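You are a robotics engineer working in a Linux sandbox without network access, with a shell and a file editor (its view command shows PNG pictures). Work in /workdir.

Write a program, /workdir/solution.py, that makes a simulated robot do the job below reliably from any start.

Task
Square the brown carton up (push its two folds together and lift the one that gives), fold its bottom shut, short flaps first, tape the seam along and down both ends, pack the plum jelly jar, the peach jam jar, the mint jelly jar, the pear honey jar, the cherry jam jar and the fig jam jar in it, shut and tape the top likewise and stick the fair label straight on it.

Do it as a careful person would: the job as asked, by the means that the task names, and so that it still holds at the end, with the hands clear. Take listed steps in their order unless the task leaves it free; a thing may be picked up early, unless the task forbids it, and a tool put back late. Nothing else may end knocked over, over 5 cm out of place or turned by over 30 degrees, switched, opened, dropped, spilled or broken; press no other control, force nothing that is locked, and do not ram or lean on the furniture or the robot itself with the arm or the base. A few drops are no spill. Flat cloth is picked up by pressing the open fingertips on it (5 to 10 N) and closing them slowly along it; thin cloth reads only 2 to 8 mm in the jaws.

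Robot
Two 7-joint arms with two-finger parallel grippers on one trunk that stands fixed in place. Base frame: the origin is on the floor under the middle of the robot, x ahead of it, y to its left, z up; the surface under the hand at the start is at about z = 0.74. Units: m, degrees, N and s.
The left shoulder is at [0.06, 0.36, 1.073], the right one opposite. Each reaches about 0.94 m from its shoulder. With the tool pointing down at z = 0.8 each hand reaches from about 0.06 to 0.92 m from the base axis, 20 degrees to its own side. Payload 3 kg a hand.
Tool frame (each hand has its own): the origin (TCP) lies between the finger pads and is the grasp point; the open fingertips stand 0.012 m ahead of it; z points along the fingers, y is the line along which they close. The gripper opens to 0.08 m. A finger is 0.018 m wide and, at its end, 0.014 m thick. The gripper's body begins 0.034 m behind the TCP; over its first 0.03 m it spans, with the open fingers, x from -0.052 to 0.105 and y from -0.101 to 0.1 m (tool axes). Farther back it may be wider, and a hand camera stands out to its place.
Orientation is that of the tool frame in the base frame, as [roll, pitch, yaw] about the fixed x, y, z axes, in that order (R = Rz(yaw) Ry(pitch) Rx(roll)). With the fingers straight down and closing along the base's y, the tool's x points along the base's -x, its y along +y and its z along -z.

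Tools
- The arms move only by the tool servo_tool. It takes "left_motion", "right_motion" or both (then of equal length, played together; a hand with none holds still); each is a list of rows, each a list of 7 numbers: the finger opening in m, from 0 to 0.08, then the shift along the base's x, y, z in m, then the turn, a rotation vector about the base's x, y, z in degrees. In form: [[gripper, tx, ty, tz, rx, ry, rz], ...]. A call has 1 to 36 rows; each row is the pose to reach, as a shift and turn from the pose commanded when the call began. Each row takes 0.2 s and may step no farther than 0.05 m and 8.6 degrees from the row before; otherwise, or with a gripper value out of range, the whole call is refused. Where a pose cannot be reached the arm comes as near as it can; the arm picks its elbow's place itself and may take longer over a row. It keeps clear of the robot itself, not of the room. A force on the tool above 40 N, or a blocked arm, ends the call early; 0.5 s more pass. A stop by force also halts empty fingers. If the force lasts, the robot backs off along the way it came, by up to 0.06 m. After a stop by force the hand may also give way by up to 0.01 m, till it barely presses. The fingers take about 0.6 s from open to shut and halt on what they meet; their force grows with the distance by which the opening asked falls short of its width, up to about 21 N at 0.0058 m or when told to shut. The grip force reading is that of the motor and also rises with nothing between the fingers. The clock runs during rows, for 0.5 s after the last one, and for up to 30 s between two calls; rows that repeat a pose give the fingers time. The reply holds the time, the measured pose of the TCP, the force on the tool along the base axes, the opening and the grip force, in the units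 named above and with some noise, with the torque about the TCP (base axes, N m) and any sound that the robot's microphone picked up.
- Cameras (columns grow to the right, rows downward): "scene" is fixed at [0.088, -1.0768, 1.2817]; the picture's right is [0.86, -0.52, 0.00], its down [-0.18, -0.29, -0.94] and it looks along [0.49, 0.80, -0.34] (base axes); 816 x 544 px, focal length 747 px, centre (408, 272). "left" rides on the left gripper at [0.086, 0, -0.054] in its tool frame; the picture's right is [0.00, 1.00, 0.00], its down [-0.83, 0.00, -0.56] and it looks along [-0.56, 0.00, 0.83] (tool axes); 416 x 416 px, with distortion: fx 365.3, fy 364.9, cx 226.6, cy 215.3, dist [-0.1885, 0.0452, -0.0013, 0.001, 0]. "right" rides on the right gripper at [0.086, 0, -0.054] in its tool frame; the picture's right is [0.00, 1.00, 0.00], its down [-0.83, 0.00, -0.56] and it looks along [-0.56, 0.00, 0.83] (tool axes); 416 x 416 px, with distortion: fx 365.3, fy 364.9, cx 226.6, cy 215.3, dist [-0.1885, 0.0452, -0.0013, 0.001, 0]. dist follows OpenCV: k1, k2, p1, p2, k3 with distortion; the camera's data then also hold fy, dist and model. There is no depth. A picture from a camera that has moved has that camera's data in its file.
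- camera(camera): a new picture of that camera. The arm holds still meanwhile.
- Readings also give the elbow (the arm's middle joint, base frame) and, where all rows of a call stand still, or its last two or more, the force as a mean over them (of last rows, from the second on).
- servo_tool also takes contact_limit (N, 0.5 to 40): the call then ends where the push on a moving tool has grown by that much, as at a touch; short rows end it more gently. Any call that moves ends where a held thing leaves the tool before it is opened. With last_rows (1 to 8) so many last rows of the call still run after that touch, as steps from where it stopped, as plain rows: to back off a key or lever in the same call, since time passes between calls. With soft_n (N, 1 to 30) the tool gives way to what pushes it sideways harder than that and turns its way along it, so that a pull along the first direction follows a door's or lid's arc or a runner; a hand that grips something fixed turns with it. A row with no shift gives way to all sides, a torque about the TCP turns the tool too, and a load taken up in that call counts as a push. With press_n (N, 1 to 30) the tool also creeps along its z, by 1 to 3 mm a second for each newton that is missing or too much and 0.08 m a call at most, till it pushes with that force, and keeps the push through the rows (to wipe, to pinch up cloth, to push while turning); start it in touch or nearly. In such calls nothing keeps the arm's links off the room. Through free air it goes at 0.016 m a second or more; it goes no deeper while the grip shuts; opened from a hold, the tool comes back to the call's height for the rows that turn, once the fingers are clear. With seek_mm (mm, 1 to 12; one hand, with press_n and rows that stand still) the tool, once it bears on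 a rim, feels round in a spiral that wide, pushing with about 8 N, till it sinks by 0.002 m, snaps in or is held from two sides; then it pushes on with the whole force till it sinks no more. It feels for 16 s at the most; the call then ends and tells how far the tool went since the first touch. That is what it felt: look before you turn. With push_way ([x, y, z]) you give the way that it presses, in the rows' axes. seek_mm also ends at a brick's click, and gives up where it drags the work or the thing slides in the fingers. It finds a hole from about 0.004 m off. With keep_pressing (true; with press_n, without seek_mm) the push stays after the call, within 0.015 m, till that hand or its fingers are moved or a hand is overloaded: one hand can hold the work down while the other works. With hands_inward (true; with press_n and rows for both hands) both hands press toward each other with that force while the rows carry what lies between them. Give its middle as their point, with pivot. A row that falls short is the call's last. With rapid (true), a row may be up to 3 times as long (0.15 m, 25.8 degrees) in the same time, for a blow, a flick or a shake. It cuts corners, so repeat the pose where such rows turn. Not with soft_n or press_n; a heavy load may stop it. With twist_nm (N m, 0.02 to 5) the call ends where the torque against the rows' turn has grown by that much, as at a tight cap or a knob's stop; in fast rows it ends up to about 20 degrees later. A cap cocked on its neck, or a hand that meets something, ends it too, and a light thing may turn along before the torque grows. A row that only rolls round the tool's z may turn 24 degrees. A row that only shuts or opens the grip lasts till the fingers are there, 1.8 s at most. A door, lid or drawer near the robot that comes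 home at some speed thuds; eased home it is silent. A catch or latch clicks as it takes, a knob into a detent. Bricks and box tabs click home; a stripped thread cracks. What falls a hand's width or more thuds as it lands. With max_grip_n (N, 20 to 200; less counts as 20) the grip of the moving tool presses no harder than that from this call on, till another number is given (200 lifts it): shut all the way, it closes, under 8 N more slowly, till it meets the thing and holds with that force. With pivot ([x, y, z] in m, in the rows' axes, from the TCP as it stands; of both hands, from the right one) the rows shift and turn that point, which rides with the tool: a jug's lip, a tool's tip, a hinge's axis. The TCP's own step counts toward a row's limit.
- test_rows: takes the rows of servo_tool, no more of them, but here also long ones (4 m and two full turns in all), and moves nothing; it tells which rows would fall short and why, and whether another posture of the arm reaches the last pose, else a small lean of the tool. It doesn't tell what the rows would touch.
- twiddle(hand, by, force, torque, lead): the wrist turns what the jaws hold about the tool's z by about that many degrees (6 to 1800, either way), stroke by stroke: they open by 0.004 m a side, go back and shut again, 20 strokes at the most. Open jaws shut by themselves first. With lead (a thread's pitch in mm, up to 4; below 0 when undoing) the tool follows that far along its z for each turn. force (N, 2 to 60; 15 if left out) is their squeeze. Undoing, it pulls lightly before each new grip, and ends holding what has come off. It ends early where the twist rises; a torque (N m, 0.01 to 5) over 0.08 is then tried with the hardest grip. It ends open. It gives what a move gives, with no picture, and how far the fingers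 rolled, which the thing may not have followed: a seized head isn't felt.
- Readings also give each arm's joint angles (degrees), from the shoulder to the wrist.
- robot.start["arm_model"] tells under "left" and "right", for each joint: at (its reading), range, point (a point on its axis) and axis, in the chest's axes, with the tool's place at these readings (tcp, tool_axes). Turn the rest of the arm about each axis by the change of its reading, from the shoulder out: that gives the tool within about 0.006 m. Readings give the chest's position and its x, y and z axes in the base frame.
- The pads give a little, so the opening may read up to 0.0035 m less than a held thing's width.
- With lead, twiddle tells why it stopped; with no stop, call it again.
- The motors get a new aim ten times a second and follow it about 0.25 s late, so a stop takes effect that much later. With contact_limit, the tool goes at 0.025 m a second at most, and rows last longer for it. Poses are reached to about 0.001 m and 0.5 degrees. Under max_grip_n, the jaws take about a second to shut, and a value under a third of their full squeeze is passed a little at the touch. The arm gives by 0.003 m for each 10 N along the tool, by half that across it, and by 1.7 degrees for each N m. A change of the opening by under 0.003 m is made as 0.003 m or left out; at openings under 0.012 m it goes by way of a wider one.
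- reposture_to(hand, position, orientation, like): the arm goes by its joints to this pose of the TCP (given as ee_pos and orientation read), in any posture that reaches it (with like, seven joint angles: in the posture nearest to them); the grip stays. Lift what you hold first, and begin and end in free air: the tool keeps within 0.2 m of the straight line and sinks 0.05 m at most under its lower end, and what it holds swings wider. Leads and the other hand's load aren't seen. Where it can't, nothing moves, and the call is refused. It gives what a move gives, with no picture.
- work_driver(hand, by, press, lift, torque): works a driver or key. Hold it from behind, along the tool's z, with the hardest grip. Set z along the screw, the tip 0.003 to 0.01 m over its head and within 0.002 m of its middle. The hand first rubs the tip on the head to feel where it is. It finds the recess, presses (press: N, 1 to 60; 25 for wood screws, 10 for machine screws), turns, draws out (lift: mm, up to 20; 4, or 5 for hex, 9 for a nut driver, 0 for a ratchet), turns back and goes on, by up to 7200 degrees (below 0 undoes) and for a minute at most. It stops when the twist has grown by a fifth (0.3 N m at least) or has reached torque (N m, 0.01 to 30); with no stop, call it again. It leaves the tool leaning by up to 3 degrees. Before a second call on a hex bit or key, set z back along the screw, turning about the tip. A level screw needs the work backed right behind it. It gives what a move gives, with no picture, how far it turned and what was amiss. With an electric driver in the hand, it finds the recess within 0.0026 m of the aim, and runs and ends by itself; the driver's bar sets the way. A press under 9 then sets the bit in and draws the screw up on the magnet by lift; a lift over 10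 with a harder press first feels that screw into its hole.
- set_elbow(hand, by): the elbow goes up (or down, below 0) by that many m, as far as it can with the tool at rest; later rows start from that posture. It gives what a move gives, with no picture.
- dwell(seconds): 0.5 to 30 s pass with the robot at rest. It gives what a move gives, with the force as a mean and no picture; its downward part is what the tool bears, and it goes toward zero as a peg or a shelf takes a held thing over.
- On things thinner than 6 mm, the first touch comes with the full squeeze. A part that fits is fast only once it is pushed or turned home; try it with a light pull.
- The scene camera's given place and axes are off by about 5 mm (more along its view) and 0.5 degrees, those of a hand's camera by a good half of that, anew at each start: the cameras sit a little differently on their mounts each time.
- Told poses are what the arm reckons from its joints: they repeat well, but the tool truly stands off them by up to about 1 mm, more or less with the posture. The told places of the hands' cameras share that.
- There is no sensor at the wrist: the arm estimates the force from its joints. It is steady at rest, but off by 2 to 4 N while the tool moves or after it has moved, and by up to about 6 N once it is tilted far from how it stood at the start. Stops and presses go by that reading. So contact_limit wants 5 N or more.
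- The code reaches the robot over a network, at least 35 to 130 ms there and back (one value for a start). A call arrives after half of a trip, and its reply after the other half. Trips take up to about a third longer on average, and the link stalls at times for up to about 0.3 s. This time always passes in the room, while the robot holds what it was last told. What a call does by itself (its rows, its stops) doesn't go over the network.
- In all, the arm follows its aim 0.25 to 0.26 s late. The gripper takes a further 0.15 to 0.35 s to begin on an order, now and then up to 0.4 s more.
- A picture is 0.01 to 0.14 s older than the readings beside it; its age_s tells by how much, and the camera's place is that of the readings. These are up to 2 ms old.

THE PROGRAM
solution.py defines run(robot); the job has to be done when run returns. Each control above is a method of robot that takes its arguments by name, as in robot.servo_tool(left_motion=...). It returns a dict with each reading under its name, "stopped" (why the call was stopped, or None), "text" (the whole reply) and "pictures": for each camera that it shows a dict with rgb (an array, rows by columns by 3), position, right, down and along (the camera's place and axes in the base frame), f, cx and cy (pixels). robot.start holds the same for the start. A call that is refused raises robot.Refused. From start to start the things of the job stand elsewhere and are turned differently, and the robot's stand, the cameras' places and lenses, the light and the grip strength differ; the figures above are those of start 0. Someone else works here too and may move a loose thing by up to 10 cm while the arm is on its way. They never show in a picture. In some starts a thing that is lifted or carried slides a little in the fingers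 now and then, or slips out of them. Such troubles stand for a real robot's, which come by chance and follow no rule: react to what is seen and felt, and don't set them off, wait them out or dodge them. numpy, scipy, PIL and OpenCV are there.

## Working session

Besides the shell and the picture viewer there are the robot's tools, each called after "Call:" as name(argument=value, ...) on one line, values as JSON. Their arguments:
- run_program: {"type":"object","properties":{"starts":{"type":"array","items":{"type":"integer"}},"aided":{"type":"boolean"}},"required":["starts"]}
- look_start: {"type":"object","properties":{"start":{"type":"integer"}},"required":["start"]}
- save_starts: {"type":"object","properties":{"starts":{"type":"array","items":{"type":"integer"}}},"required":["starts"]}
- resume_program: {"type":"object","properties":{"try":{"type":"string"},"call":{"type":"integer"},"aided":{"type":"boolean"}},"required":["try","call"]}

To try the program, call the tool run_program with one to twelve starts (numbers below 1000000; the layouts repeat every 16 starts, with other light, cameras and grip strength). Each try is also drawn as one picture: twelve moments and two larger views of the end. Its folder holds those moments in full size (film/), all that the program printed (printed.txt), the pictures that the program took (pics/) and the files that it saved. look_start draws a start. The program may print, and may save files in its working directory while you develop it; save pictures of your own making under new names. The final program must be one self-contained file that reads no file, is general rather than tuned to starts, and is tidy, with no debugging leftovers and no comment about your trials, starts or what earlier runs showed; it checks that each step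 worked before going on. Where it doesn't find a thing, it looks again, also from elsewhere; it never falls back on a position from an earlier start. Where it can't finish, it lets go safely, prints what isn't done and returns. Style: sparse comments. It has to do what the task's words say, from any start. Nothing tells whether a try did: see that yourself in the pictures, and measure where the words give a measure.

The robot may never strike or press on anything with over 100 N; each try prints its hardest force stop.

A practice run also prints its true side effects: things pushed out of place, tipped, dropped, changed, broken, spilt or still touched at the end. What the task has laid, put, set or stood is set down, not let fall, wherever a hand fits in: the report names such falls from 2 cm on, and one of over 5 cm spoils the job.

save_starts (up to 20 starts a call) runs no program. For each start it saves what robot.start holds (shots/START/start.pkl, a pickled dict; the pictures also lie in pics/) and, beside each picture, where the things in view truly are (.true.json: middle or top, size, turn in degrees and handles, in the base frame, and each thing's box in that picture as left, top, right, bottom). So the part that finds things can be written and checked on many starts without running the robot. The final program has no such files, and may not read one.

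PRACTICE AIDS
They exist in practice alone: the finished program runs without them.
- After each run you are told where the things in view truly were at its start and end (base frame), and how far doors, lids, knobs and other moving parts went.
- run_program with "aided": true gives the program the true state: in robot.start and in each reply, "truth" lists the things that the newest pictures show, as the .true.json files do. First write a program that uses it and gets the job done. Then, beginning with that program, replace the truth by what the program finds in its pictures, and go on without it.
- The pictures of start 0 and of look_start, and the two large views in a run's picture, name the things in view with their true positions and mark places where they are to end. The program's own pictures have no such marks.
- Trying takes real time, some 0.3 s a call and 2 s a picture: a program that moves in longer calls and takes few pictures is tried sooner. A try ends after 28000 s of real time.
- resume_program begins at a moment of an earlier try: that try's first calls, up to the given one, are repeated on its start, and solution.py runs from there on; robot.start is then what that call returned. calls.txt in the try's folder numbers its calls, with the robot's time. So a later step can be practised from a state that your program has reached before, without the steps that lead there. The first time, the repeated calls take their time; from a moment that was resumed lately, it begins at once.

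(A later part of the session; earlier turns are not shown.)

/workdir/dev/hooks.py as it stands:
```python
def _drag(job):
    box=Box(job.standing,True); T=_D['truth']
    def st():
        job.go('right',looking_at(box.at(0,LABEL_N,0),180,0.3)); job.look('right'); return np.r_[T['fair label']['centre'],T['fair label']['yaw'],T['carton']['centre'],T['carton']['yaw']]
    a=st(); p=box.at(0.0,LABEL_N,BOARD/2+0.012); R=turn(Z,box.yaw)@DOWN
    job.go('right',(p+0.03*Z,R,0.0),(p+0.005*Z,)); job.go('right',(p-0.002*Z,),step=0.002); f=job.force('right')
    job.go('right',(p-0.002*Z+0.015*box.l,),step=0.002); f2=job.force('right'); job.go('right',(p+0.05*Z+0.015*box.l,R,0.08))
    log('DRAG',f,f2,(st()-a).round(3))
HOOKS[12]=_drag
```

```bash
cd /workdir && cat src/b_see.py src/c_fit.py
```

```text
# ---------------------------------------------------------------- seeing

TABLE_COLOUR = vec(0.84, 1.0, 0.80)
# Tints are the shares of red, green and blue. The jams: plum, peach, mint, pear, cherry, fig.
JAMS = np.array([(0.39, 0.31, 0.30), (0.57, 0.32, 0.11), (0.26, 0.53, 0.21),
                 (0.45, 0.39, 0.15), (0.62, 0.22, 0.16), (0.49, 0.33, 0.18)])
GOLD, GLASS, GREEN, GREY = vec(0.5, 0.39, 0.11), vec(0.35, 0.35, 0.3), vec(0.32, 0.38, 0.3), vec(0.335, 0.345, 0.32)


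def restored(rgb, blown):
    """Raises overexposed channels to what paper, card and tape have there."""
    (r, g, b), (r_blown, g_blown, b_blown) = np.moveaxis(rgb, -1, 0), np.moveaxis(blown, -1, 0)
    b = np.maximum(b, b_blown * np.where(g_blown, 1.4, 0.93 * g))
    g = np.maximum(g, g_blown * 1.07 * b)
    r = np.maximum(r, r_blown * np.minimum(1.82 * g - 0.87 * b, 1.36 * g))
    return np.float32(np.stack([r, g, b], -1))


class View:
    """A picture, in colours relative to the table's, and its camera."""

    def __init__(self, picture, gain=None, mount=np.zeros(6)):
        rgb = np.asarray(picture["rgb"], np.float32)
        if gain is None:
            green = (rgb[..., 1] + 1) / (rgb[..., 0] + 1)
            gain = TABLE_COLOUR / np.median(rgb[np.abs(green / np.quantile(green, 0.75) - 1) < 0.08] + 0.1, 0)
        self.gain, self.rgb = gain, restored(rgb * np.float32(gain), rgb > 247)
        self.focal = vec(picture["f"], picture.get("fy", picture["f"]))
        self.centre = vec(picture["cx"], picture["cy"])
        self.dist = picture.get("dist", np.zeros(5))
        axes = np.array([picture["right"], picture["down"], picture["along"]], float)
        self.told = np.array(picture["position"], float), Rotation.from_matrix(axes).as_matrix()
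        small = self.rgb[::4, ::4]
        self.card = is_card(small).astype(int) - is_table(small)
        self.remount(mount)

    def remount(self, mount):
        self.eye = self.told[0] + mount[:3] @ self.told[1]
        self.axes = Rotation.from_rotvec(mount[3:]).as_matrix() @ self.told[1]

    def project(self, points):
        q = (points - self.eye) @ self.axes.T
        xy = q[..., :2] / np.maximum(q[..., 2:], 0.01)
        x, y = xy[..., :1], xy[..., 1:]
        r2 = np.minimum(x * x + y * y, 1.5)
        k1, k2, p1, p2, k3 = self.dist
        skew = np.concatenate([2 * p1 * x * y + p2 * (r2 + 2 * x * x), p1 * (r2 + 2 * y * y) + 2 * p2 * x * y], -1)
        return (xy * (1 + r2 * (k1 + r2 * (k2 + r2 * k3))) + skew) * self.focal + self.centre

    def shows(self, uv, margin=0):
        return ((uv >= margin) & (uv <= vec(*self.rgb.shape[1::-1]) - 1 - margin)).all(-1)

    def sample(self, uv):
        return cv2.remap(self.rgb, uv.astype(np.float32), None, cv2.INTER_LINEAR)

    def along(self, start, end):
        return self.sample(self.project(np.linspace(start, end, 40)[None]))[0]

    def plan(self, corner, size, step):
        """The level plane through corner, from above: rows run along x, columns along y."""
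        x, y = np.meshgrid(np.arange(0, size[0], step), np.arange(0, size[1], step), indexing="ij")
        return self.sample(self.project(corner + np.stack([x, y, 0 * x], -1)))


def disc(radius):
    k = np.arange(-math.ceil(radius), math.ceil(radius) + 1)
    return (np.hypot(*np.meshgrid(k, k)) <= radius).astype(np.uint8)


def warmth(rgb):
    """Above zero on card, tape and the gun, below zero on the table."""
    return rgb[..., 0] - 1.03 * rgb[..., 1]


def is_table(rgb):
    r, g, b = np.moveaxis(rgb, -1, 0)
    return (r < 0.94 * g) & (r > 0.7 * g) & (b < 0.95 * g) & (g > 0.25)


def is_red(rgb):
    return (rgb[..., 0] > 0.6) & (rgb[..., 0] > 2.2 * rgb[..., 1]) & (rgb[..., 2] > 0.65 * rgb[..., 1])


def is_card(rgb):
    r, g, b = np.moveaxis(rgb, -1, 0)
    return (r > 1.12 * g) & (r < 1.5 * g) & (b < 0.82 * g) & (b > 0.45 * g)


def is_tape(rgb):
    r, g, b = np.moveaxis(rgb, -1, 0)
    return (b < 0.47 * r) & (r > 1.25 * g)


def whiteness(rgb):
    return rgb[..., 2] - 1.1


def paperness(rgb):
    """Above zero on paper in any light, below zero on card, tape and the table."""
    r, g, b = np.moveaxis(rgb, -1, 0)
    return np.minimum(b - 0.7 * r, 2 * (r - 0.92 * g))


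def tint(rgb):
    return rgb / rgb.sum(-1, keepdims=True).clip(0.01)


def unlike(rgb, shares):
    return np.linalg.norm(tint(rgb) - np.float32(shares), axis=-1)


def jar_side(view, lid):
    """Colours on the side of an upright jar that faces the camera."""
    facing = math.degrees(math.atan2(*(view.eye - lid)[1::-1]))
    side = np.array([[lid + 0.026 * heading(facing + a) - down * Z for a in range(-50, 51, 10)]
                     for down in np.linspace(0.022, 0.058, 10)])
    return view.sample(view.project(side)).reshape(-1, 3)


def gingham(rgb):
    r, g, b = np.moveaxis(rgb, -1, 0)
    return (r > 0.8) & (r > 0.95 * g) & (np.abs(g - 1.06 * b) < 0.11 * r)


def lid_centre(view, guess):
    step, half = 0.0004, 0.04
    corner = guess - vec(half, half, 0)
    mask = gingham(view.plan(corner, (2 * half, 2 * half), step)).astype(np.float32)
    inner, outer = disc(0.023 / step), disc(0.026 / step)
    pad = (len(outer) - len(inner)) // 2
    score = cv2.matchTemplate(mask, (2.0 * np.pad(inner, pad) - outer).astype(np.float32), cv2.TM_CCORR)
    if score.max() < 0.6 * inner.sum():
        return None
    at = np.argwhere(score >= 0.99 * score.max()).mean(0) + len(outer) // 2
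    centre = corner + step * vec(*at, 0)
    rim = centre + 0.027 * np.array([X, -X, Y, -Y])
    return centre if view.shows(view.project(rim)).all() else None


def find_lids(view):
    """Middles of the chequered lids of all upright jars in the view."""
    step, corner = 0.002, vec(0.5, -0.84, LID)
    blurred = cv2.GaussianBlur(view.plan(corner, (0.52, 1.48), step), (0, 0), 2)
    r, g = blurred[..., 0], blurred[..., 1]
    pink = gingham(blurred) & (r > np.clip(228 * view.gain[0], 1.07 * g, 1.22 * g)) & (g > 0.6)
    cores = cv2.erode(pink.astype(np.uint8), disc(7), borderValue=0)
    middles = cv2.connectedComponentsWithStats(cores)[3][1:]
    lids = [lid_centre(view, corner + step * vec(row, column, 0)) for column, row in middles]
    return [lid for lid in lids if lid is not None and is_table(jar_side(view, lid)).mean() < 0.8]


def block(corner, a, b, c):
    return corner + np.array(list(product((0, 1), repeat=3))) @ np.array([a, b, c])


def drum(foot, radius, height):
    ring = radius * np.array([heading(a) for a in range(0, 360, 12)])
    return foot + np.vstack([ring, ring + height * Z])


def outline(view, solids):
    """Points on the silhouette of convex solids, as weights of their corners, with pixel and outward normal."""
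    corners = np.vstack(solids)
    pixels = view.project(corners).astype(np.float32)
    mask = np.zeros(view.rgb.shape[:2], np.uint8)
    rims, normals, first = [], [], 0
    for solid in solids:
        hull = first + cv2.convexHull(pixels[first:first + len(solid)], returnPoints=False).ravel()
        first += len(solid)
        ring = []
        for i, j in zip(hull, np.roll(hull, -1)):
            count = max(1, round(np.linalg.norm(corners[i] - corners[j]) / 0.005))
            weights = np.zeros((count + 1, len(corners)))
            weights[:, j] = np.linspace(0, 1, count + 1)
            weights[:, i] += 1 - weights[:, j]
            uv = view.project(weights @ corners)
            ring.append(uv)
            along = np.diff(uv, axis=0)
            rims.append((weights[1:] + weights[:-1]) / 2)
            normals.append(along[:, ::-1] * (1, -1) / (np.linalg.norm(along, axis=1)[:, None] + 1e-9))
        cv2.fillPoly(mask, [np.round(np.clip(np.vstack(ring), -2000, 2000) * 16).astype(np.int32)], 1, shift=4)
    rims, normals = np.vstack(rims), np.vstack(normals)
    uv = view.project(rims @ corners)
    free = view.shows(uv, 6)
    for out in (2, 5):
        free &= cv2.remap(mask, (uv + out * normals).astype(np.float32)[None], None, cv2.INTER_NEAREST)[0] == 0
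    return rims[free], uv[free], normals[free]


def nearest_edges(view, uv, normals, reach, feature):
    """Pixels along each normal to the nearest place where the feature drops below zero; NaN where it doesn't."""
    offsets = np.arange(-reach - 4, reach + 4.1, 0.5)
    at = uv[:, None] + offsets[:, None] * normals[:, None]
    value = np.where(view.shows(at), feature(view.sample(at)), np.nan)
    drop = value[:, :-4] - value[:, 4:]
    peak = (drop[:, 6:-6] >= drop[:, 5:-7]) & (drop[:, 6:-6] > drop[:, 7:-5]) & (drop[:, 6:-6] > 0.04)
    peak &= (value[:, 3:-13] > 0.02) & (value[:, 13:-3] < -0.03)
    rows = np.arange(len(uv))
    best = np.where(peak, np.abs(offsets[8:-8]) - 12 * np.minimum(drop[:, 6:-6], 0.3), np.inf).argmin(1)
    a, b, c = (drop[rows, best + k] for k in (5, 6, 7))
    return np.where(peak[rows, best], offsets[8:-8][best] + 0.25 * (a - c) / (a - 2 * b + c - 1e-9), np.nan)


def fit_outline(views, shape, guess, spread, feature=warmth):
    """Moves the numbers of a shape until its silhouette lies on the edges in the views.

    Returns them with the share of the silhouette that found an edge, and their uncertainty."""
    guess, spread = np.array(guess, float), np.array(spread, float)
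    now = guess.copy()
    for reach in (28, 20, 14, 9, 6, 4, 3, 3):
        solids = shape(now)
        nudged = [np.vstack(shape(now + 0.01 * step)) for step in np.diag(spread)]
        slopes, gaps = [np.zeros((0, len(now)))], [[]]
        for view in views:
            rims, uv, normals = outline(view, solids)
            if len(uv):
                gaps.append(nearest_edges(view, uv, normals, reach, feature))
                slopes.append(np.array([((view.project(rims @ c) - uv) * normals).sum(1) / 0.01 for c in nudged]).T)
        gaps, slopes = np.concatenate(gaps), np.vstack(slopes)
        found = np.isfinite(gaps)
        gap, slope, move = gaps[found], slopes[found], np.zeros(len(now))
        for scale in (reach, reach / 2, reach / 4, reach / 4):
            weight = 0.3 / (1 + ((gap - slope @ move) / scale) ** 2) ** 2
            normal = slope.T * weight @ slope + np.eye(len(now))
            move = np.linalg.solve(normal, slope.T * weight @ gap + (guess - now) / spread)
        now += move * spread
    share = (np.abs(gap - slope @ move) < 1.5).sum() / max(len(gaps), 30)
    return now, share, np.sqrt(np.diag(np.linalg.inv(normal))) * spread


def tube(centre, l, n, h, corner, upper, lower):
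    """Walls and flaps of the carton; flap angles in the order +l, -l, +n, -n, with 0 in line with the wall."""
    e = l * cosd(corner) + n * sind(corner)
    across = l * sind(corner) - n * cosd(corner)
    solids = []
    for k, (middle, out, along, half) in enumerate((
            (l * LONG / 2, across, e * SHORT, HIGH / 2 - 0.004), (-l * LONG / 2, -across, e * SHORT, HIGH / 2 - 0.004),
            (e * SHORT / 2, n, l * LONG, HIGH / 2), (-e * SHORT / 2, -n, l * LONG, HIGH / 2))):
        solids.append(block(centre + middle - along / 2 - h * half, along, out * BOARD, 2 * half * h))
        width = along - 0.007 * unit(along)
        for way, angle in ((h, upper[k]), (-h, lower[k])):
            face = out * cosd(angle) + way * sind(angle)
            hinge = centre + middle + out * BOARD / 2 + way * half
            reach = FLAP * (way * cosd(angle) - out * sind(angle))
            solids.append(block(hinge - width / 2 - face * BOARD / 2, width, face * BOARD, reach))
    return solids


def lying_shape(p):
    """p: middle of the wall on the table, yaw of the way from the left fold to the right one, corner angle."""
    l = heading(p[2])
    centre = vec(p[0], p[1], TABLE + BOARD) + SHORT / 2 * (l * cosd(p[3]) + Z * sind(p[3]))
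    return tube(centre, l, Z, np.cross(l, Z), p[3], np.zeros(4), np.zeros(4))


def standing_shape(p, upright=False):
    """p: middle, yaw along the seam, corner angle, angles of the four upper flaps."""
    centre = vec(p[0], p[1], rim_height(upright) - HIGH / 2)
    flaps = np.where(p[4:] > 80, 90, p[4:])
    return tube(centre, heading(p[2]), heading(p[2] + 90), Z, p[3], flaps, np.full(4, 90 * upright))


def rim_height(upright):
    return TABLE + HIGH + (BOARD / 2 if upright else FLAP)


def gun_shape(p):
    """p: the place on the handle 85 mm from its end, yaw towards the head, radius of the roll, -1 if upside down."""
    o, x, y = vec(p[0], p[1], TABLE), heading(p[2]), np.sign(p[4]) * heading(p[2] + 90)
    return [block(o - 0.084 * x - 0.011 * y + 0.017 * Z, 0.131 * x, 0.022 * y, 0.024 * Z),
            drum(o + 0.107 * x + 0.027 * y + 0.004 * Z, p[3], 0.048)]


def label_shape(p, z=LABEL_Z):
    u, v = heading(p[2]), heading(p[2] + 90)
    return [block(vec(p[0], p[1], z) - 0.05 * u - 0.038 * v, 0.1 * u, 0.076 * v, 0.0002 * Z)]


def held_label_shape(p, hand):
    """p: its end's place along and across the fingers, its turn between them, its droop."""
    R = hand[1] @ turn(Y, p[2])
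    bend = hand[0] + hand[1] @ vec(p[1], 0, p[0]) + R @ vec(-0.038, 0, 0.025)
    return [block(bend, 0.076 * R[:, 0], R @ way, 0.0002 * R[:, 1]) for way in (-0.025 * Z, 0.075 * turn(X, p[3]) @ Z)]


def fallen_shape(p):
    """p: middle of a jar that lies on its side, yaw towards its lid."""
    return [vec(p[0], p[1], TABLE + 0.026) + drum(-0.032 * Z, 0.025, 0.064) @ tool(heading(p[2]), Z).T]


def feeder_shape(p):
    u, v = heading(p[2]), heading(p[2] + 90)
    return [block(vec(p[0], p[1], TABLE) - 0.05 * u - 0.06 * v, 0.142 * u, 0.12 * v, 0.075 * Z)]


def room(point, solids):
    """Level distance from the point to the nearest solid."""
    hulls = [cv2.convexHull(solid[:, :2].astype(np.float32)) for solid in solids]
    return min([-cv2.pointPolygonTest(hull, (point[0], point[1]), True) for hull in hulls], default=1.0)


def patches(views, z, test, close=0, trim=0):
    """Connected patches on the level z above the table top that pass the colour test in any view, as points."""
    step, corner = 0.002, vec(0.53, -0.8, z)
    mask = np.any([test(view.plan(corner, (0.55, 1.4), step)) for view in views], 0).astype(np.uint8)
    mask = cv2.morphologyEx(mask, cv2.MORPH_CLOSE, disc(close / step))
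    mask = cv2.morphologyEx(mask, cv2.MORPH_OPEN, disc(trim / step))
    count, names = cv2.connectedComponents(mask)
    return [corner[:2] + step * np.argwhere(names == name) for name in range(1, count)]


def bounds(points):
    """Middle, long side, short side and yaw of the long side of the smallest rectangle round the points."""
    middle, (a, b), yaw = cv2.minAreaRect(points.astype(np.float32))
    return vec(*middle), max(a, b), min(a, b), yaw if a > b else yaw + 90


def nearest_turn(yaw, to, period):
    return to + (yaw - to + period / 2) % period - period / 2


def best_fit(views, shape, guesses, spread, least, feature=warmth):
    """The first guess is the expected one; another has to fit clearly better."""
    fits = [fit_outline(views, shape, guess, spread, feature) for guess in guesses]
    numbers, share, _ = max(fits, key=lambda fit: fit[1] + 0.06 * (fit is fits[0]), default=(None, 0, None))
    return numbers if share >= least else None


def find_gun(view):
    hubs = [p.mean(0) for p in patches([view], TABLE + 0.055, is_red, 0.004, 0.024)]
    bars = [bounds(p) for p in patches([view], TABLE + 0.04, is_red, 0.004, 0.007)]
    guesses = []
    for middle, long, _, axis in (bar for bar in bars if bar[1] > 0.08 and bar[2] < 0.05):
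        for hub in (hub for hub in hubs if 0.09 < apart(hub, middle) < 0.16):
            yaw = math.degrees(math.atan2(*(hub - middle)[::-1])) - 12
            guesses.append([*(hub - 0.11 * heading(yaw + 14)[:2]), yaw, 0.054, 1])
        # Upside down, a grey plate hides most of the roll.
        for yaw in (axis, axis + 180):
            x, y = heading(yaw), heading(yaw + 90)
            o = vec(*middle, TABLE + 0.05) + (long / 2 - 0.033) * x
            plate, roll = (view.along(o + 0.085 * x - s * y, o + 0.125 * x - s * y) for s in (0.01, 0.066))
            if np.median(unlike(plate, GREY)) < 0.04 and np.median(warmth(roll)) > 0.1:
                guesses.append([*o[:2], nearest_turn(yaw, 0, 360), 0.054, -1])
    return best_fit([view], gun_shape, guesses, (0.02, 0.02, 8, 0.003, 0.01), 0.5)


def find_label(view, z=LABEL_Z):
    guesses = []
    for patch in patches([view], z, lambda rgb: whiteness(rgb) > 0, 0.012, 0.012):
        middle, long, short, yaw = bounds(patch)
        if abs(long - 0.1) < 0.02 and abs(short - 0.076) < 0.015:
            ends = vec(*middle, z) + np.outer((0.038, -0.038), heading(yaw))
            bars = view.sample(view.project(ends[:, None] + np.outer(np.linspace(-0.03, 0.03, 20), heading(yaw + 90))))
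            guesses.append([*middle, nearest_turn(yaw + 180 * warmth(bars).mean(1).argmax(), 0, 360)])
    return best_fit([view], lambda p: label_shape(p, z), guesses, (0.01, 0.01, 5), 0.4, whiteness)


def find_flat_carton(views):
    guesses = []
    for patch in patches(views, TABLE + 0.008, is_card, 0.01, 0.03):
        middle, long, short, yaw = bounds(patch)
        if long > 0.28 and short > 0.18:
            yaw = nearest_turn(yaw, -90, 180)
            guesses.append([*(middle - SHORT / 2 * heading(yaw)[:2]), yaw, 2])
    return best_fit(views, lying_shape, guesses, (0.02, 0.02, 8, 0.3), 0.5)


def jam_colour(view, lid):
    """Mean of the most colourful places on the side of the jar."""
    tints = tint(jar_side(view, lid))
    return tints[np.argsort(np.ptp(tints, axis=1))[-35:]].mean(0)


def fallen_score(view, middles, yaw):
    """How well the view shows jam, a pale glass neck and a gold lid along a jar that lies at each of the middles."""
    def size(v):
        return np.linalg.norm(v, axis=-1) + 1e-6

    def hues(ring, *alongs):
        points = np.hstack([middles + ring + along * heading(yaw) for along in alongs])
        return tint(view.sample(view.project(points))) - GLASS

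    def share(found, hue, least):
        alike = ((found * hue).sum(-1) / size(found) / size(hue) - 0.85) / 0.1
        return (alike.clip(0, 1) * (size(found) / least - 1).clip(0, 1)).mean(1)

    middles = np.c_[middles, np.full(len(middles), TABLE + 0.026)][:, None]
    side = np.cross(view.eye - middles, heading(yaw))
    side /= size(side)[..., None]
    arc = 0.025 * np.hstack([np.cross(heading(yaw), side) * cosd(a) + side * sind(a) for a in range(-54, 55, 18)])
    body = hues(arc, 0.013, -0.026)
    jam = np.median(body, 1, keepdims=True)
    flanks = share(hues(0.029 * np.hstack([side, -side]), 0.013, -0.006, -0.026), jam, 0.065)
    neck = (1 / (1 + (size(hues(arc, 0.0205)) / 0.12) ** 3)).mean(1)
    return share(body, jam, 0.065) ** 2 * (1 - 0.7 * flanks) * neck * share(hues(arc, 0.0255, 0.029), GOLD - GLASS, 0.08)


def find_fallen_jar(view, near):
    """A jar on its side, clear of the things near."""
    gold = patches([view], TABLE + 0.05, lambda rgb: unlike(rgb, GOLD) < 0.08, 0.004)
    bands = [p for patch in gold for p in patch if 0.55 < p[0] < 0.95]
    fits = []
    for yaw in range(0, 360, 10) if bands else ():
        middles = bands - 0.0275 * heading(yaw)[:2]
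        scores = fallen_score(view, middles, yaw)
        fits += [(score, *middle, yaw) for score, middle in zip(scores, middles) if score > 0.45]
    guess = next((fit[1:] for fit in sorted(fits, reverse=True) if room(fit[1:], near) > 0.018), None)
    return guess and fit_outline([view], fallen_shape, guess, (0.001, 0.001, 2), lambda rgb: unlike(rgb, GREEN) / 0.05 - 1)[0]


def overlap(views, solids):
    """How much more card than table the solids cover in the views."""
    total = 0
    for view in views:
        mask = np.zeros(view.card.shape, np.uint8)
        for solid in solids:
            cv2.fillConvexPoly(mask, cv2.convexHull(np.clip(view.project(solid) / 4, -999, 999).astype(np.int32)), 1)
        total += view.card[mask > 0].sum()
    return total


def find_carton(views, shape, guesses, spread):
    found = best_fit(views, shape, guesses, spread, 0.55)
    if found is None:
        shifts = np.arange(-0.12, 0.13, 0.03)
        places = [guess + np.r_[dx, dy, yaw, np.zeros(len(guess) - 3)]
                  for guess, dx, dy, yaw in product(guesses[:3], shifts, shifts, range(-45, 46, 15))]
        places.sort(key=lambda p: -overlap(views, shape(p)))
        found = best_fit(views, shape, places[:5], spread, 0.45)
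    return found


def camera_mount(sightings, lids):
    """Offset of a hand camera that brings its sightings (view, lid number, pixel) of the same lids together."""
    spread = vec(0.003, 0.003, 0.003, 0.006, 0.006, 0.006)

    def misfit(p):
        places = np.array(lids) + np.pad(p[6:].reshape(-1, 2), ((0, 0), (0, 1))) * 0.01
        for view, _, _ in sightings:
            view.remount(p[:6] * spread)
        return np.concatenate([(view.project(places[k]) - uv) / 0.6 for view, k, uv in sightings] + [p[:6]])

    fit = least_squares(misfit, np.zeros(6 + 2 * len(lids)), loss="soft_l1", f_scale=2)
    return fit.x[:6] * spread, np.abs(fit.fun[:-6]).max() * 0.6
```

```bash
cd /workdir && ls runs/086_start0 runs/086_start0/film; sed -n 70,82p runs/086_start0/calls.txt | cut -c1-300; cat dev/build.py; cat dev/dbg.py | head -80
```

```text
runs/086_start0:
calls.txt
film
film.png
log.txt
pics
printed.txt
solution.py

runs/086_start0/film:
00_0s.png
01_17s.png
02_34s.png
03_53s.png
04_70s.png
05_87s.png
06_98s.png
07_119s.png
08_141s.png
09_172s.png
10_204s.png
11_233s.png
70 105.0 s servo_tool
71 106.9 s servo_tool
72 108.1 s servo_tool
73 109.3 s servo_tool
74 110.3 s servo_tool
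75 112.8 s servo_tool
76 115.6 s servo_tool
77 117.3 s servo_tool
78 118.8 s servo_tool
79 119.9 s dwell
80 121.5 s servo_tool
81 123.2 s servo_tool
82 124.3 s dwell
"""build.py final | build.py FIRST LAST [TRIES] [run folder to resume from]"""
import sys, glob, base64, pickle, os
src=''.join(open(f).read() for f in sorted(glob.glob('/workdir/src/[a-z]_*.py')))
if sys.argv[1]!='final':
    first,last=int(sys.argv[1]),int(sys.argv[2]); tries=int(sys.argv[3]) if len(sys.argv)>3 else 2; res=''
    if len(sys.argv)>4:
        raw=open(f'/workdir/runs/{sys.argv[4]}/state{first:02d}.pkl','rb').read(); res=base64.b64encode(raw).decode(); print('resume',sys.argv[4],'call',pickle.loads(raw)['calls'])
    src+=open('/workdir/dev/dbg.py').read()+f'FIRST, LAST, TRIES, RESUME = {first}, {last}, {tries}, {res!r}\n'
    if os.path.exists('/workdir/dev/hooks.py'): src+=open('/workdir/dev/hooks.py').read()
open('/workdir/solution.py','w').write(src); compile(src,'solution.py','exec'); print('built',len(src.split('\n')),'lines')


# ================================================================ development wrapper
import sys as _sys, pickle as _pickle, base64 as _b64, time as _time, json as _json
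from PIL import Image as _Image
np.set_printoptions(precision=4, suppress=True, linewidth=250)
_D = dict(calls=0, truth={}, job=None, figs=0, t0=_time.time())
def log(*a):
    with open("log.txt", "a") as f: print(*a, file=f)
class _Proxy:
    def __init__(s, r): s._r = r; s.start = r.start; s.Refused = r.Refused
    def __getattr__(s, name):
        def call(**kw):
            _D['calls'] += 1
            try: rep = getattr(s._r, name)(**kw)
            except s._r.Refused as e: log('  #%d REFUSED' % _D['calls'], name, e); raise
            _D['fresh'] = {t["name"].replace("brown carton ", "").replace("brown ", ""): t for t in rep.get("truth", [])}
            _D['truth'].update(_D['fresh'])
            if name != 'camera':
                f = _sys._getframe(1); where = []
                while f and f.f_code.co_name != 'run':
                    if f.f_code.co_name not in ('move', 'go', 'both', '<lambda>', 'call'): where.append('%s:%d' % (f.f_code.co_name, f.f_lineno))
                    f = f.f_back
                out = '#%d %.0fs %s' % (_D['calls'], rep.get('time', 0), '<'.join(where[:2]))
                for h in HANDS:
                    if h + '_ee_pos' in rep and (h + '_motion' in kw or kw.get('hand') == h or name == 'dwell'):
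                        q = np.array(rep[h + '_joint angles']); m = np.minimum(q - [-164, -99, -164, 25, -164, -33, -209], [164, 99, 164, 174, 164, 179, 119] - q)
                        out += ' | %s %s F%s o%.4f m%d/%d' % (h[0], np.round(rep[h + '_ee_pos'], 3).tolist(), np.round(rep[h + '_ft_force']).astype(int).tolist(), rep[h + '_opening'], m.min(), m.argmin() + 1)
                        if m.min() < 12 or name == 'reposture_to' or 'lay_tape' in out: out += ' q' + str(q.round().astype(int).tolist())
                log(out.replace(', ', ','), _short(_D['fresh']))
                _watch(rep)
                for l in rep.get('text', '').split('\n'):
                    if l and not l.startswith(("stops so", "time", "left_", "right_", "chest", "left joints", "right joints")): log('    TEXT', l[:250])
            return rep
        return call
def _watch(rep):
    seen = _D.setdefault('seen', {}); inhand = _D.setdefault('inhand', {})
    for n, t in _D['fresh'].items():
        if not (n.endswith('jar') or n in ('red tape gun', 'label feeder')): continue
        c = np.array(t['centre']); holder = None
        for h in HANDS:
            if 0.015 < rep[h + '_opening'] < 0.056 and rep[h + '_finger_force'] > 8 and np.linalg.norm(c - rep[h + '_ee_pos']) < (0.07 if 'gun' in n else 0.04): holder = h
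        if holder:
            R = Rotation.from_euler('xyz', rep[holder + '_orientation'], degrees=True).as_matrix(); rel = R.T @ (c - rep[holder + '_ee_pos'])
            if n in inhand and np.linalg.norm(rel - inhand[n]) > 0.003: log('    SLID', n, ((rel - inhand[n]) * 1000).round(1)); inhand[n] = rel
            inhand.setdefault(n, rel); seen[n] = c
        else:
            inhand.pop(n, None)
            if n in seen and np.linalg.norm(c - seen[n]) > 0.006: log('    MOVED', n, seen[n], '->', c, t['yaw'], t['tilt']); seen[n] = c
            seen.setdefault(n, c)
def _short(T):
    c = T.get('carton'); s = ' C%s %s/%s' % (c['centre'], c['yaw'], c['tilt']) if c else ''
    return (s + ' ' + ' '.join(''.join(w[0] for w in n.split()) + ':%.0f' % t['now'] for n, t in sorted(T.items()) if 'now' in t)).replace(', ', ',')
def _overlay(v, solids, feature):
    im = cv2.resize(np.clip(v.rgb * 140, 0, 255).astype(np.uint8), None, fx=1.5, fy=1.5, interpolation=cv2.INTER_CUBIC)
    r, uv, n = outline(v, solids)
    if len(uv):
        for p, g in zip(uv, nearest_edges(v, uv, n, 3, feature)):
            cv2.circle(im, tuple(np.round((p + 0.5) * 1.5 - 0.5).astype(int).tolist()), 1, (255, 0, 255) if not np.isfinite(g) else (0, 255, 255) if abs(g) < 0.8 else (255, 255, 0) if g > 0 else (0, 0, 255), -1)
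    return im
def best_fit(views, shape, guesses, spread, least, feature=warmth):
    fits = [fit_outline(views, shape, guess, spread, feature) for guess in guesses]
    numbers, share, sd = max(fits, key=lambda fit: fit[1] + 0.06 * (fit is fits[0]), default=(None, 0, None))
    if numbers is not None:
        T = _D['truth']; err = ''
        if feature is paperness: err = 'held %s' % numbers
        elif shape is lying_shape and 'carton' in T: err = 'err %s' % ((numbers[:2] - T['carton']['centre'][:2]) * 1000).round(1) + ' dyaw %.1f' % (numbers[2] - T['carton']['yaw'])
        elif len(numbers) == 8 and 'carton' in T:
            wall = numbers[:2] - 0.0743 * heading(numbers[2] + numbers[3])[:2]
            err = 'err %s' % ((wall - T['carton']['centre'][:2]) * 1000).round(1) + ' dyaw %.1f' % nearest_turn(numbers[2] - T['carton']['yaw'], 0, 180)
        elif feature is whiteness and 'fair label' in T: err = 'err %s' % ((numbers[:2] - T['fair label']['centre'][:2]) * 1000).round(1) + ' dyaw %.1f' % (numbers[2] - 90 - T['fair label']['yaw'])
        elif feature is warmth and 'red tape gun' in T:
            g = T['red tape gun']; err = 'err %s' % ((numbers[:2] + (turn(Z, numbers[2]) @ vec(0.068, 0.015, 0))[:2] - g['centre'][:2]) * 1000).round(1) + ' dyaw %.1f' % (numbers[2] - g['yaw'])
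        log('  FIT@%d' % _D['calls'], numbers[:2], numbers[2:].round(1), 'share', [round(float(f[1]), 2) for f in fits], 'sd', (sd[:2] * 1000).round(1), sd[2:].round(1), err, _short(T) if shape is not gun_shape and len(numbers) > 3 else '')
        _Image.fromarray(np.hstack([_overlay(v, shape(numbers), feature) for v in views])).save('fit%03d.jpg' % _D['calls'], quality=88)
    return numbers if share >= least else None
_mount0 = camera_mount
def camera_mount(sightings, lids):
    r = _mount0(sightings, lids); log('  MOUNT', len(sightings), (r[0][:3] * 1000).round(1), np.degrees(r[0][3:]).round(2), round(r[1], 2)); return r
_KEEP = ('aim', 'grip', 'gain', 'mount', 'held', 'lying', 'standing', 'gun', 'gun_home', 'label', 'spots', 'peeled', 'nipped')
```

View /workdir/runs/086_start8/film.png

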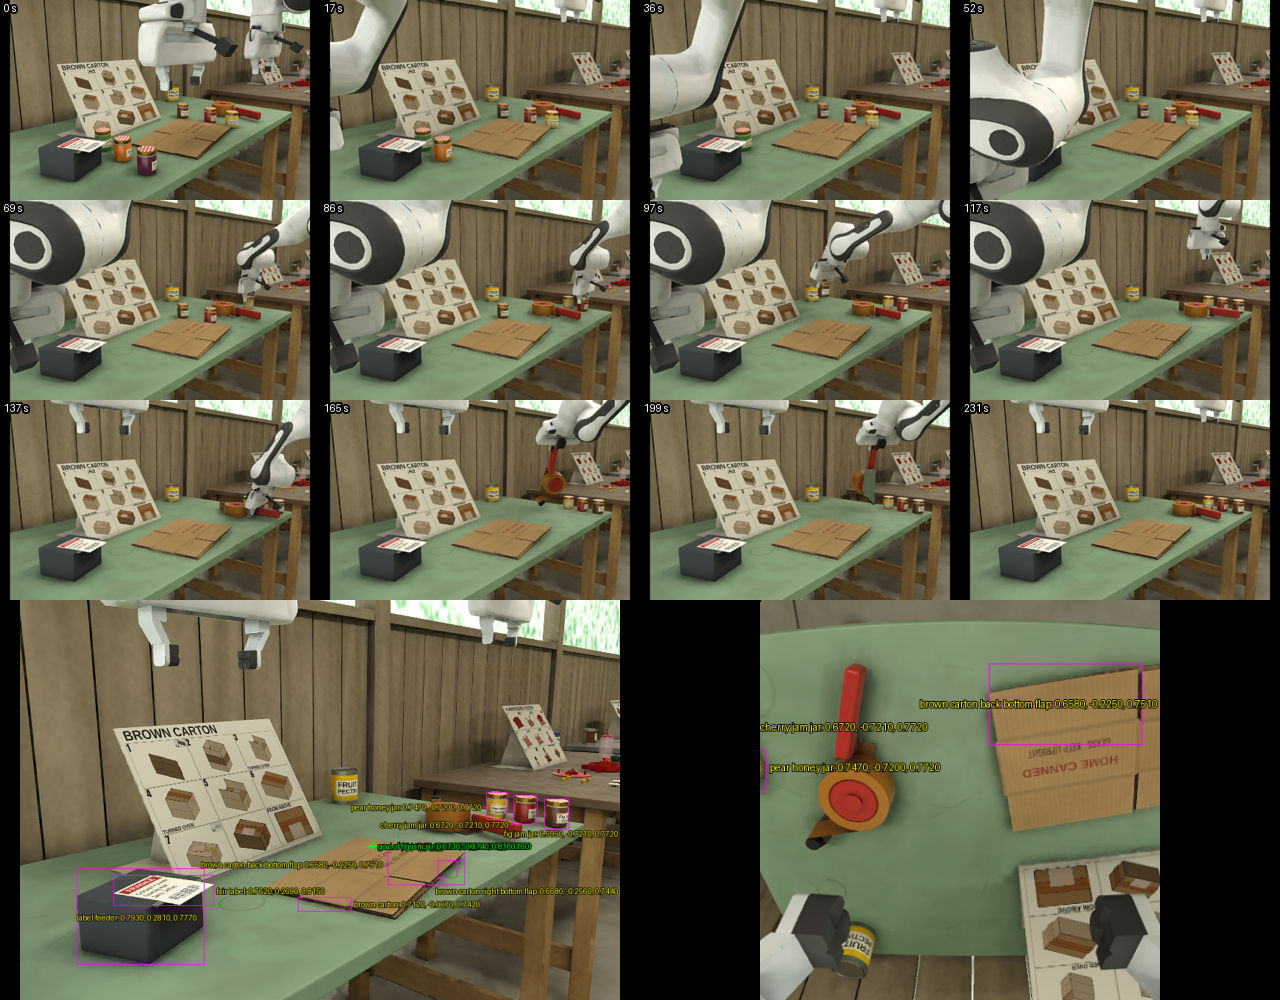

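```bash
cd /workdir && ls runs | wc -l; grep -l "left the tool" runs/07[259]_*/printed.txt runs/06[3-9]_*/printed.txt 2>/dev/null | wc -l; grep -H "left the tool" runs/07[259]_*/printed.txt | cut -c1-140; grep -H "left the tool" runs/0[0-8]*_start[08]/printed.txt runs/0[0-8]*_start[08]/log.txt 2>/dev/null | cut -c1-160 | head -30
```

```text
176
24
runs/072_start112/printed.txt:Trouble in packing the jars: stopped in row 4 (right hand): the held thing left the tool; the commanded pose i
runs/072_start114/printed.txt:Trouble in making room round the carton: stopped in row 3 (left hand): the held thing left the tool; the comma
runs/072_start114/printed.txt:Trouble in packing the jars: stopped in row 3 (left hand): the held thing left the tool; the commanded pose is
runs/072_start115/printed.txt:Trouble in making room round the carton: stopped in row 3 (left hand): the held thing left the tool; the comma
runs/072_start115/printed.txt:Trouble in making room round the carton: stopped in row 3 (right hand): the held thing left the tool; the comm
runs/072_start117/printed.txt:Trouble in packing the jars: stopped in row 4 (left hand): the held thing left the tool; the commanded pose is
runs/072_start117/printed.txt:Trouble in packing the jars: stopped in row 3 (left hand): the held thing left the tool; the commanded pose is
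runs/072_start117/printed.txt:Trouble in packing the jars: stopped in row 4 (left hand): the held thing left the tool; the commanded pose is
runs/072_start118/printed.txt:Trouble in packing the jars: stopped in row 5 (left hand): the held thing left the tool; the commanded pose is
runs/075_start128/printed.txt:Trouble in taping the bottom: stopped in row 5 (right hand): the held thing left the tool; the commanded pose 
runs/075_start130/printed.txt:Trouble in taping the bottom: stopped in row 6 (right hand): the held thing left the tool; the commanded pose 
runs/075_start134/printed.txt:Trouble in making room round the carton: stopped in row 3 (left hand): the held thing left the tool; the comma
runs/075_start134/printed.txt:Trouble in packing the jars: stopped in row 3 (left hand): the held thing left the tool; the commanded pose is
runs/075_start134/printed.txt:Trouble in packing the jars: stopped in row 4 (right hand): the held thing left the tool; the commanded pose i
runs/075_start136/printed.txt:Trouble in making room round the carton: stopped in row 3 (right hand): the held thing left the tool; the comm
runs/075_start136/printed.txt:Trouble in packing the jars: stopped in row 4 (left hand): the held thing left the tool; the commanded pose is
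runs/075_start136/printed.txt:Trouble in packing the jars: stopped in row 3 (right hand): the held thing left the tool; the commanded pose i
runs/079_start147/printed.txt:trouble 0: stopped in row 3 (left hand): the held thing left the tool; the commanded pose is now the measured 
runs/079_start149/printed.txt:trouble 0: stopped in row 3 (right hand): the held thing left the tool; the commanded pose is now the measured
runs/079_start152/printed.txt:trouble 0: stopped in row 3 (right hand): the held thing left the tool; the commanded pose is now the measured
runs/079_start152/printed.txt:trouble 11: stopped in row 7 (right hand): the held thing left the tool; the commanded pose is now the measure
runs/079_start161/printed.txt:trouble 0: stopped in row 3 (right hand): the held thing left the tool; the commanded pose is now the measured
runs/079_start161/printed.txt:trouble 6: stopped in row 5 (right hand): the held thing left the tool; the commanded pose is now the measured
runs/056_start0/printed.txt:trouble 0: stopped in row 3 (right hand): the held thing left the tool; the commanded pose is now the measured 
runs/047_start0/log.txt:   TEXT stopped in row 3 (right hand): the held thing left the tool; the commanded pose is now the measured one
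runs/056_start0/log.txt:    TEXT stopped in row 3 (right hand): the held thing left the tool; the commanded pose is now the measured one
runs/056_start0/log.txt:!!! TROUBLE in making room round the carton: stopped in row 3 (right hand): the held thing left the tool; the commanded pose is now the 
runs/078_start0/log.txt:SETUP FAILED Failed('stopped in row 3 (right hand): the held thing left the tool; the commanded pose is now the measured one')
runs/086_start0/log.txt:  #78 [ 0.61  -0.516  0.844] [-1.  1. -1.] 0.0 16.2 m51/4 ([0.731, -0.515, 0.769], -8.0, 0) stopped in row 4 (right hand): the held thin
runs/086_start0/log.txt:trouble: stopped in row 4 (right hand): the held thing left the tool; the commanded pose is now the measured one
runs/086_start0/log.txt:  #115 [ 0.595 -0.419  0.899] [ 0. -1. -0.] 0.0 16.3 m44/4 ([0.676, -0.494, 0.767], -43.0, 176) stopped in row 7 (right hand): the held 
runs/086_start0/log.txt:trouble: stopped in row 7 (right hand): the held thing left the tool; the commanded pose is now the measured one
runs/086_start8/log.txt:  #78 [ 0.69  -0.526  1.018] [-1.  0.  1.] 0.0 15.0 m73/4 ([0.693, -0.552, 0.769], 2.0, 0) stopped in row 12 (right hand): the held thin
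runs/086_start8/log.txt:trouble: stopped in row 12 (right hand): the held thing left the tool; the commanded pose is now the measured one
```

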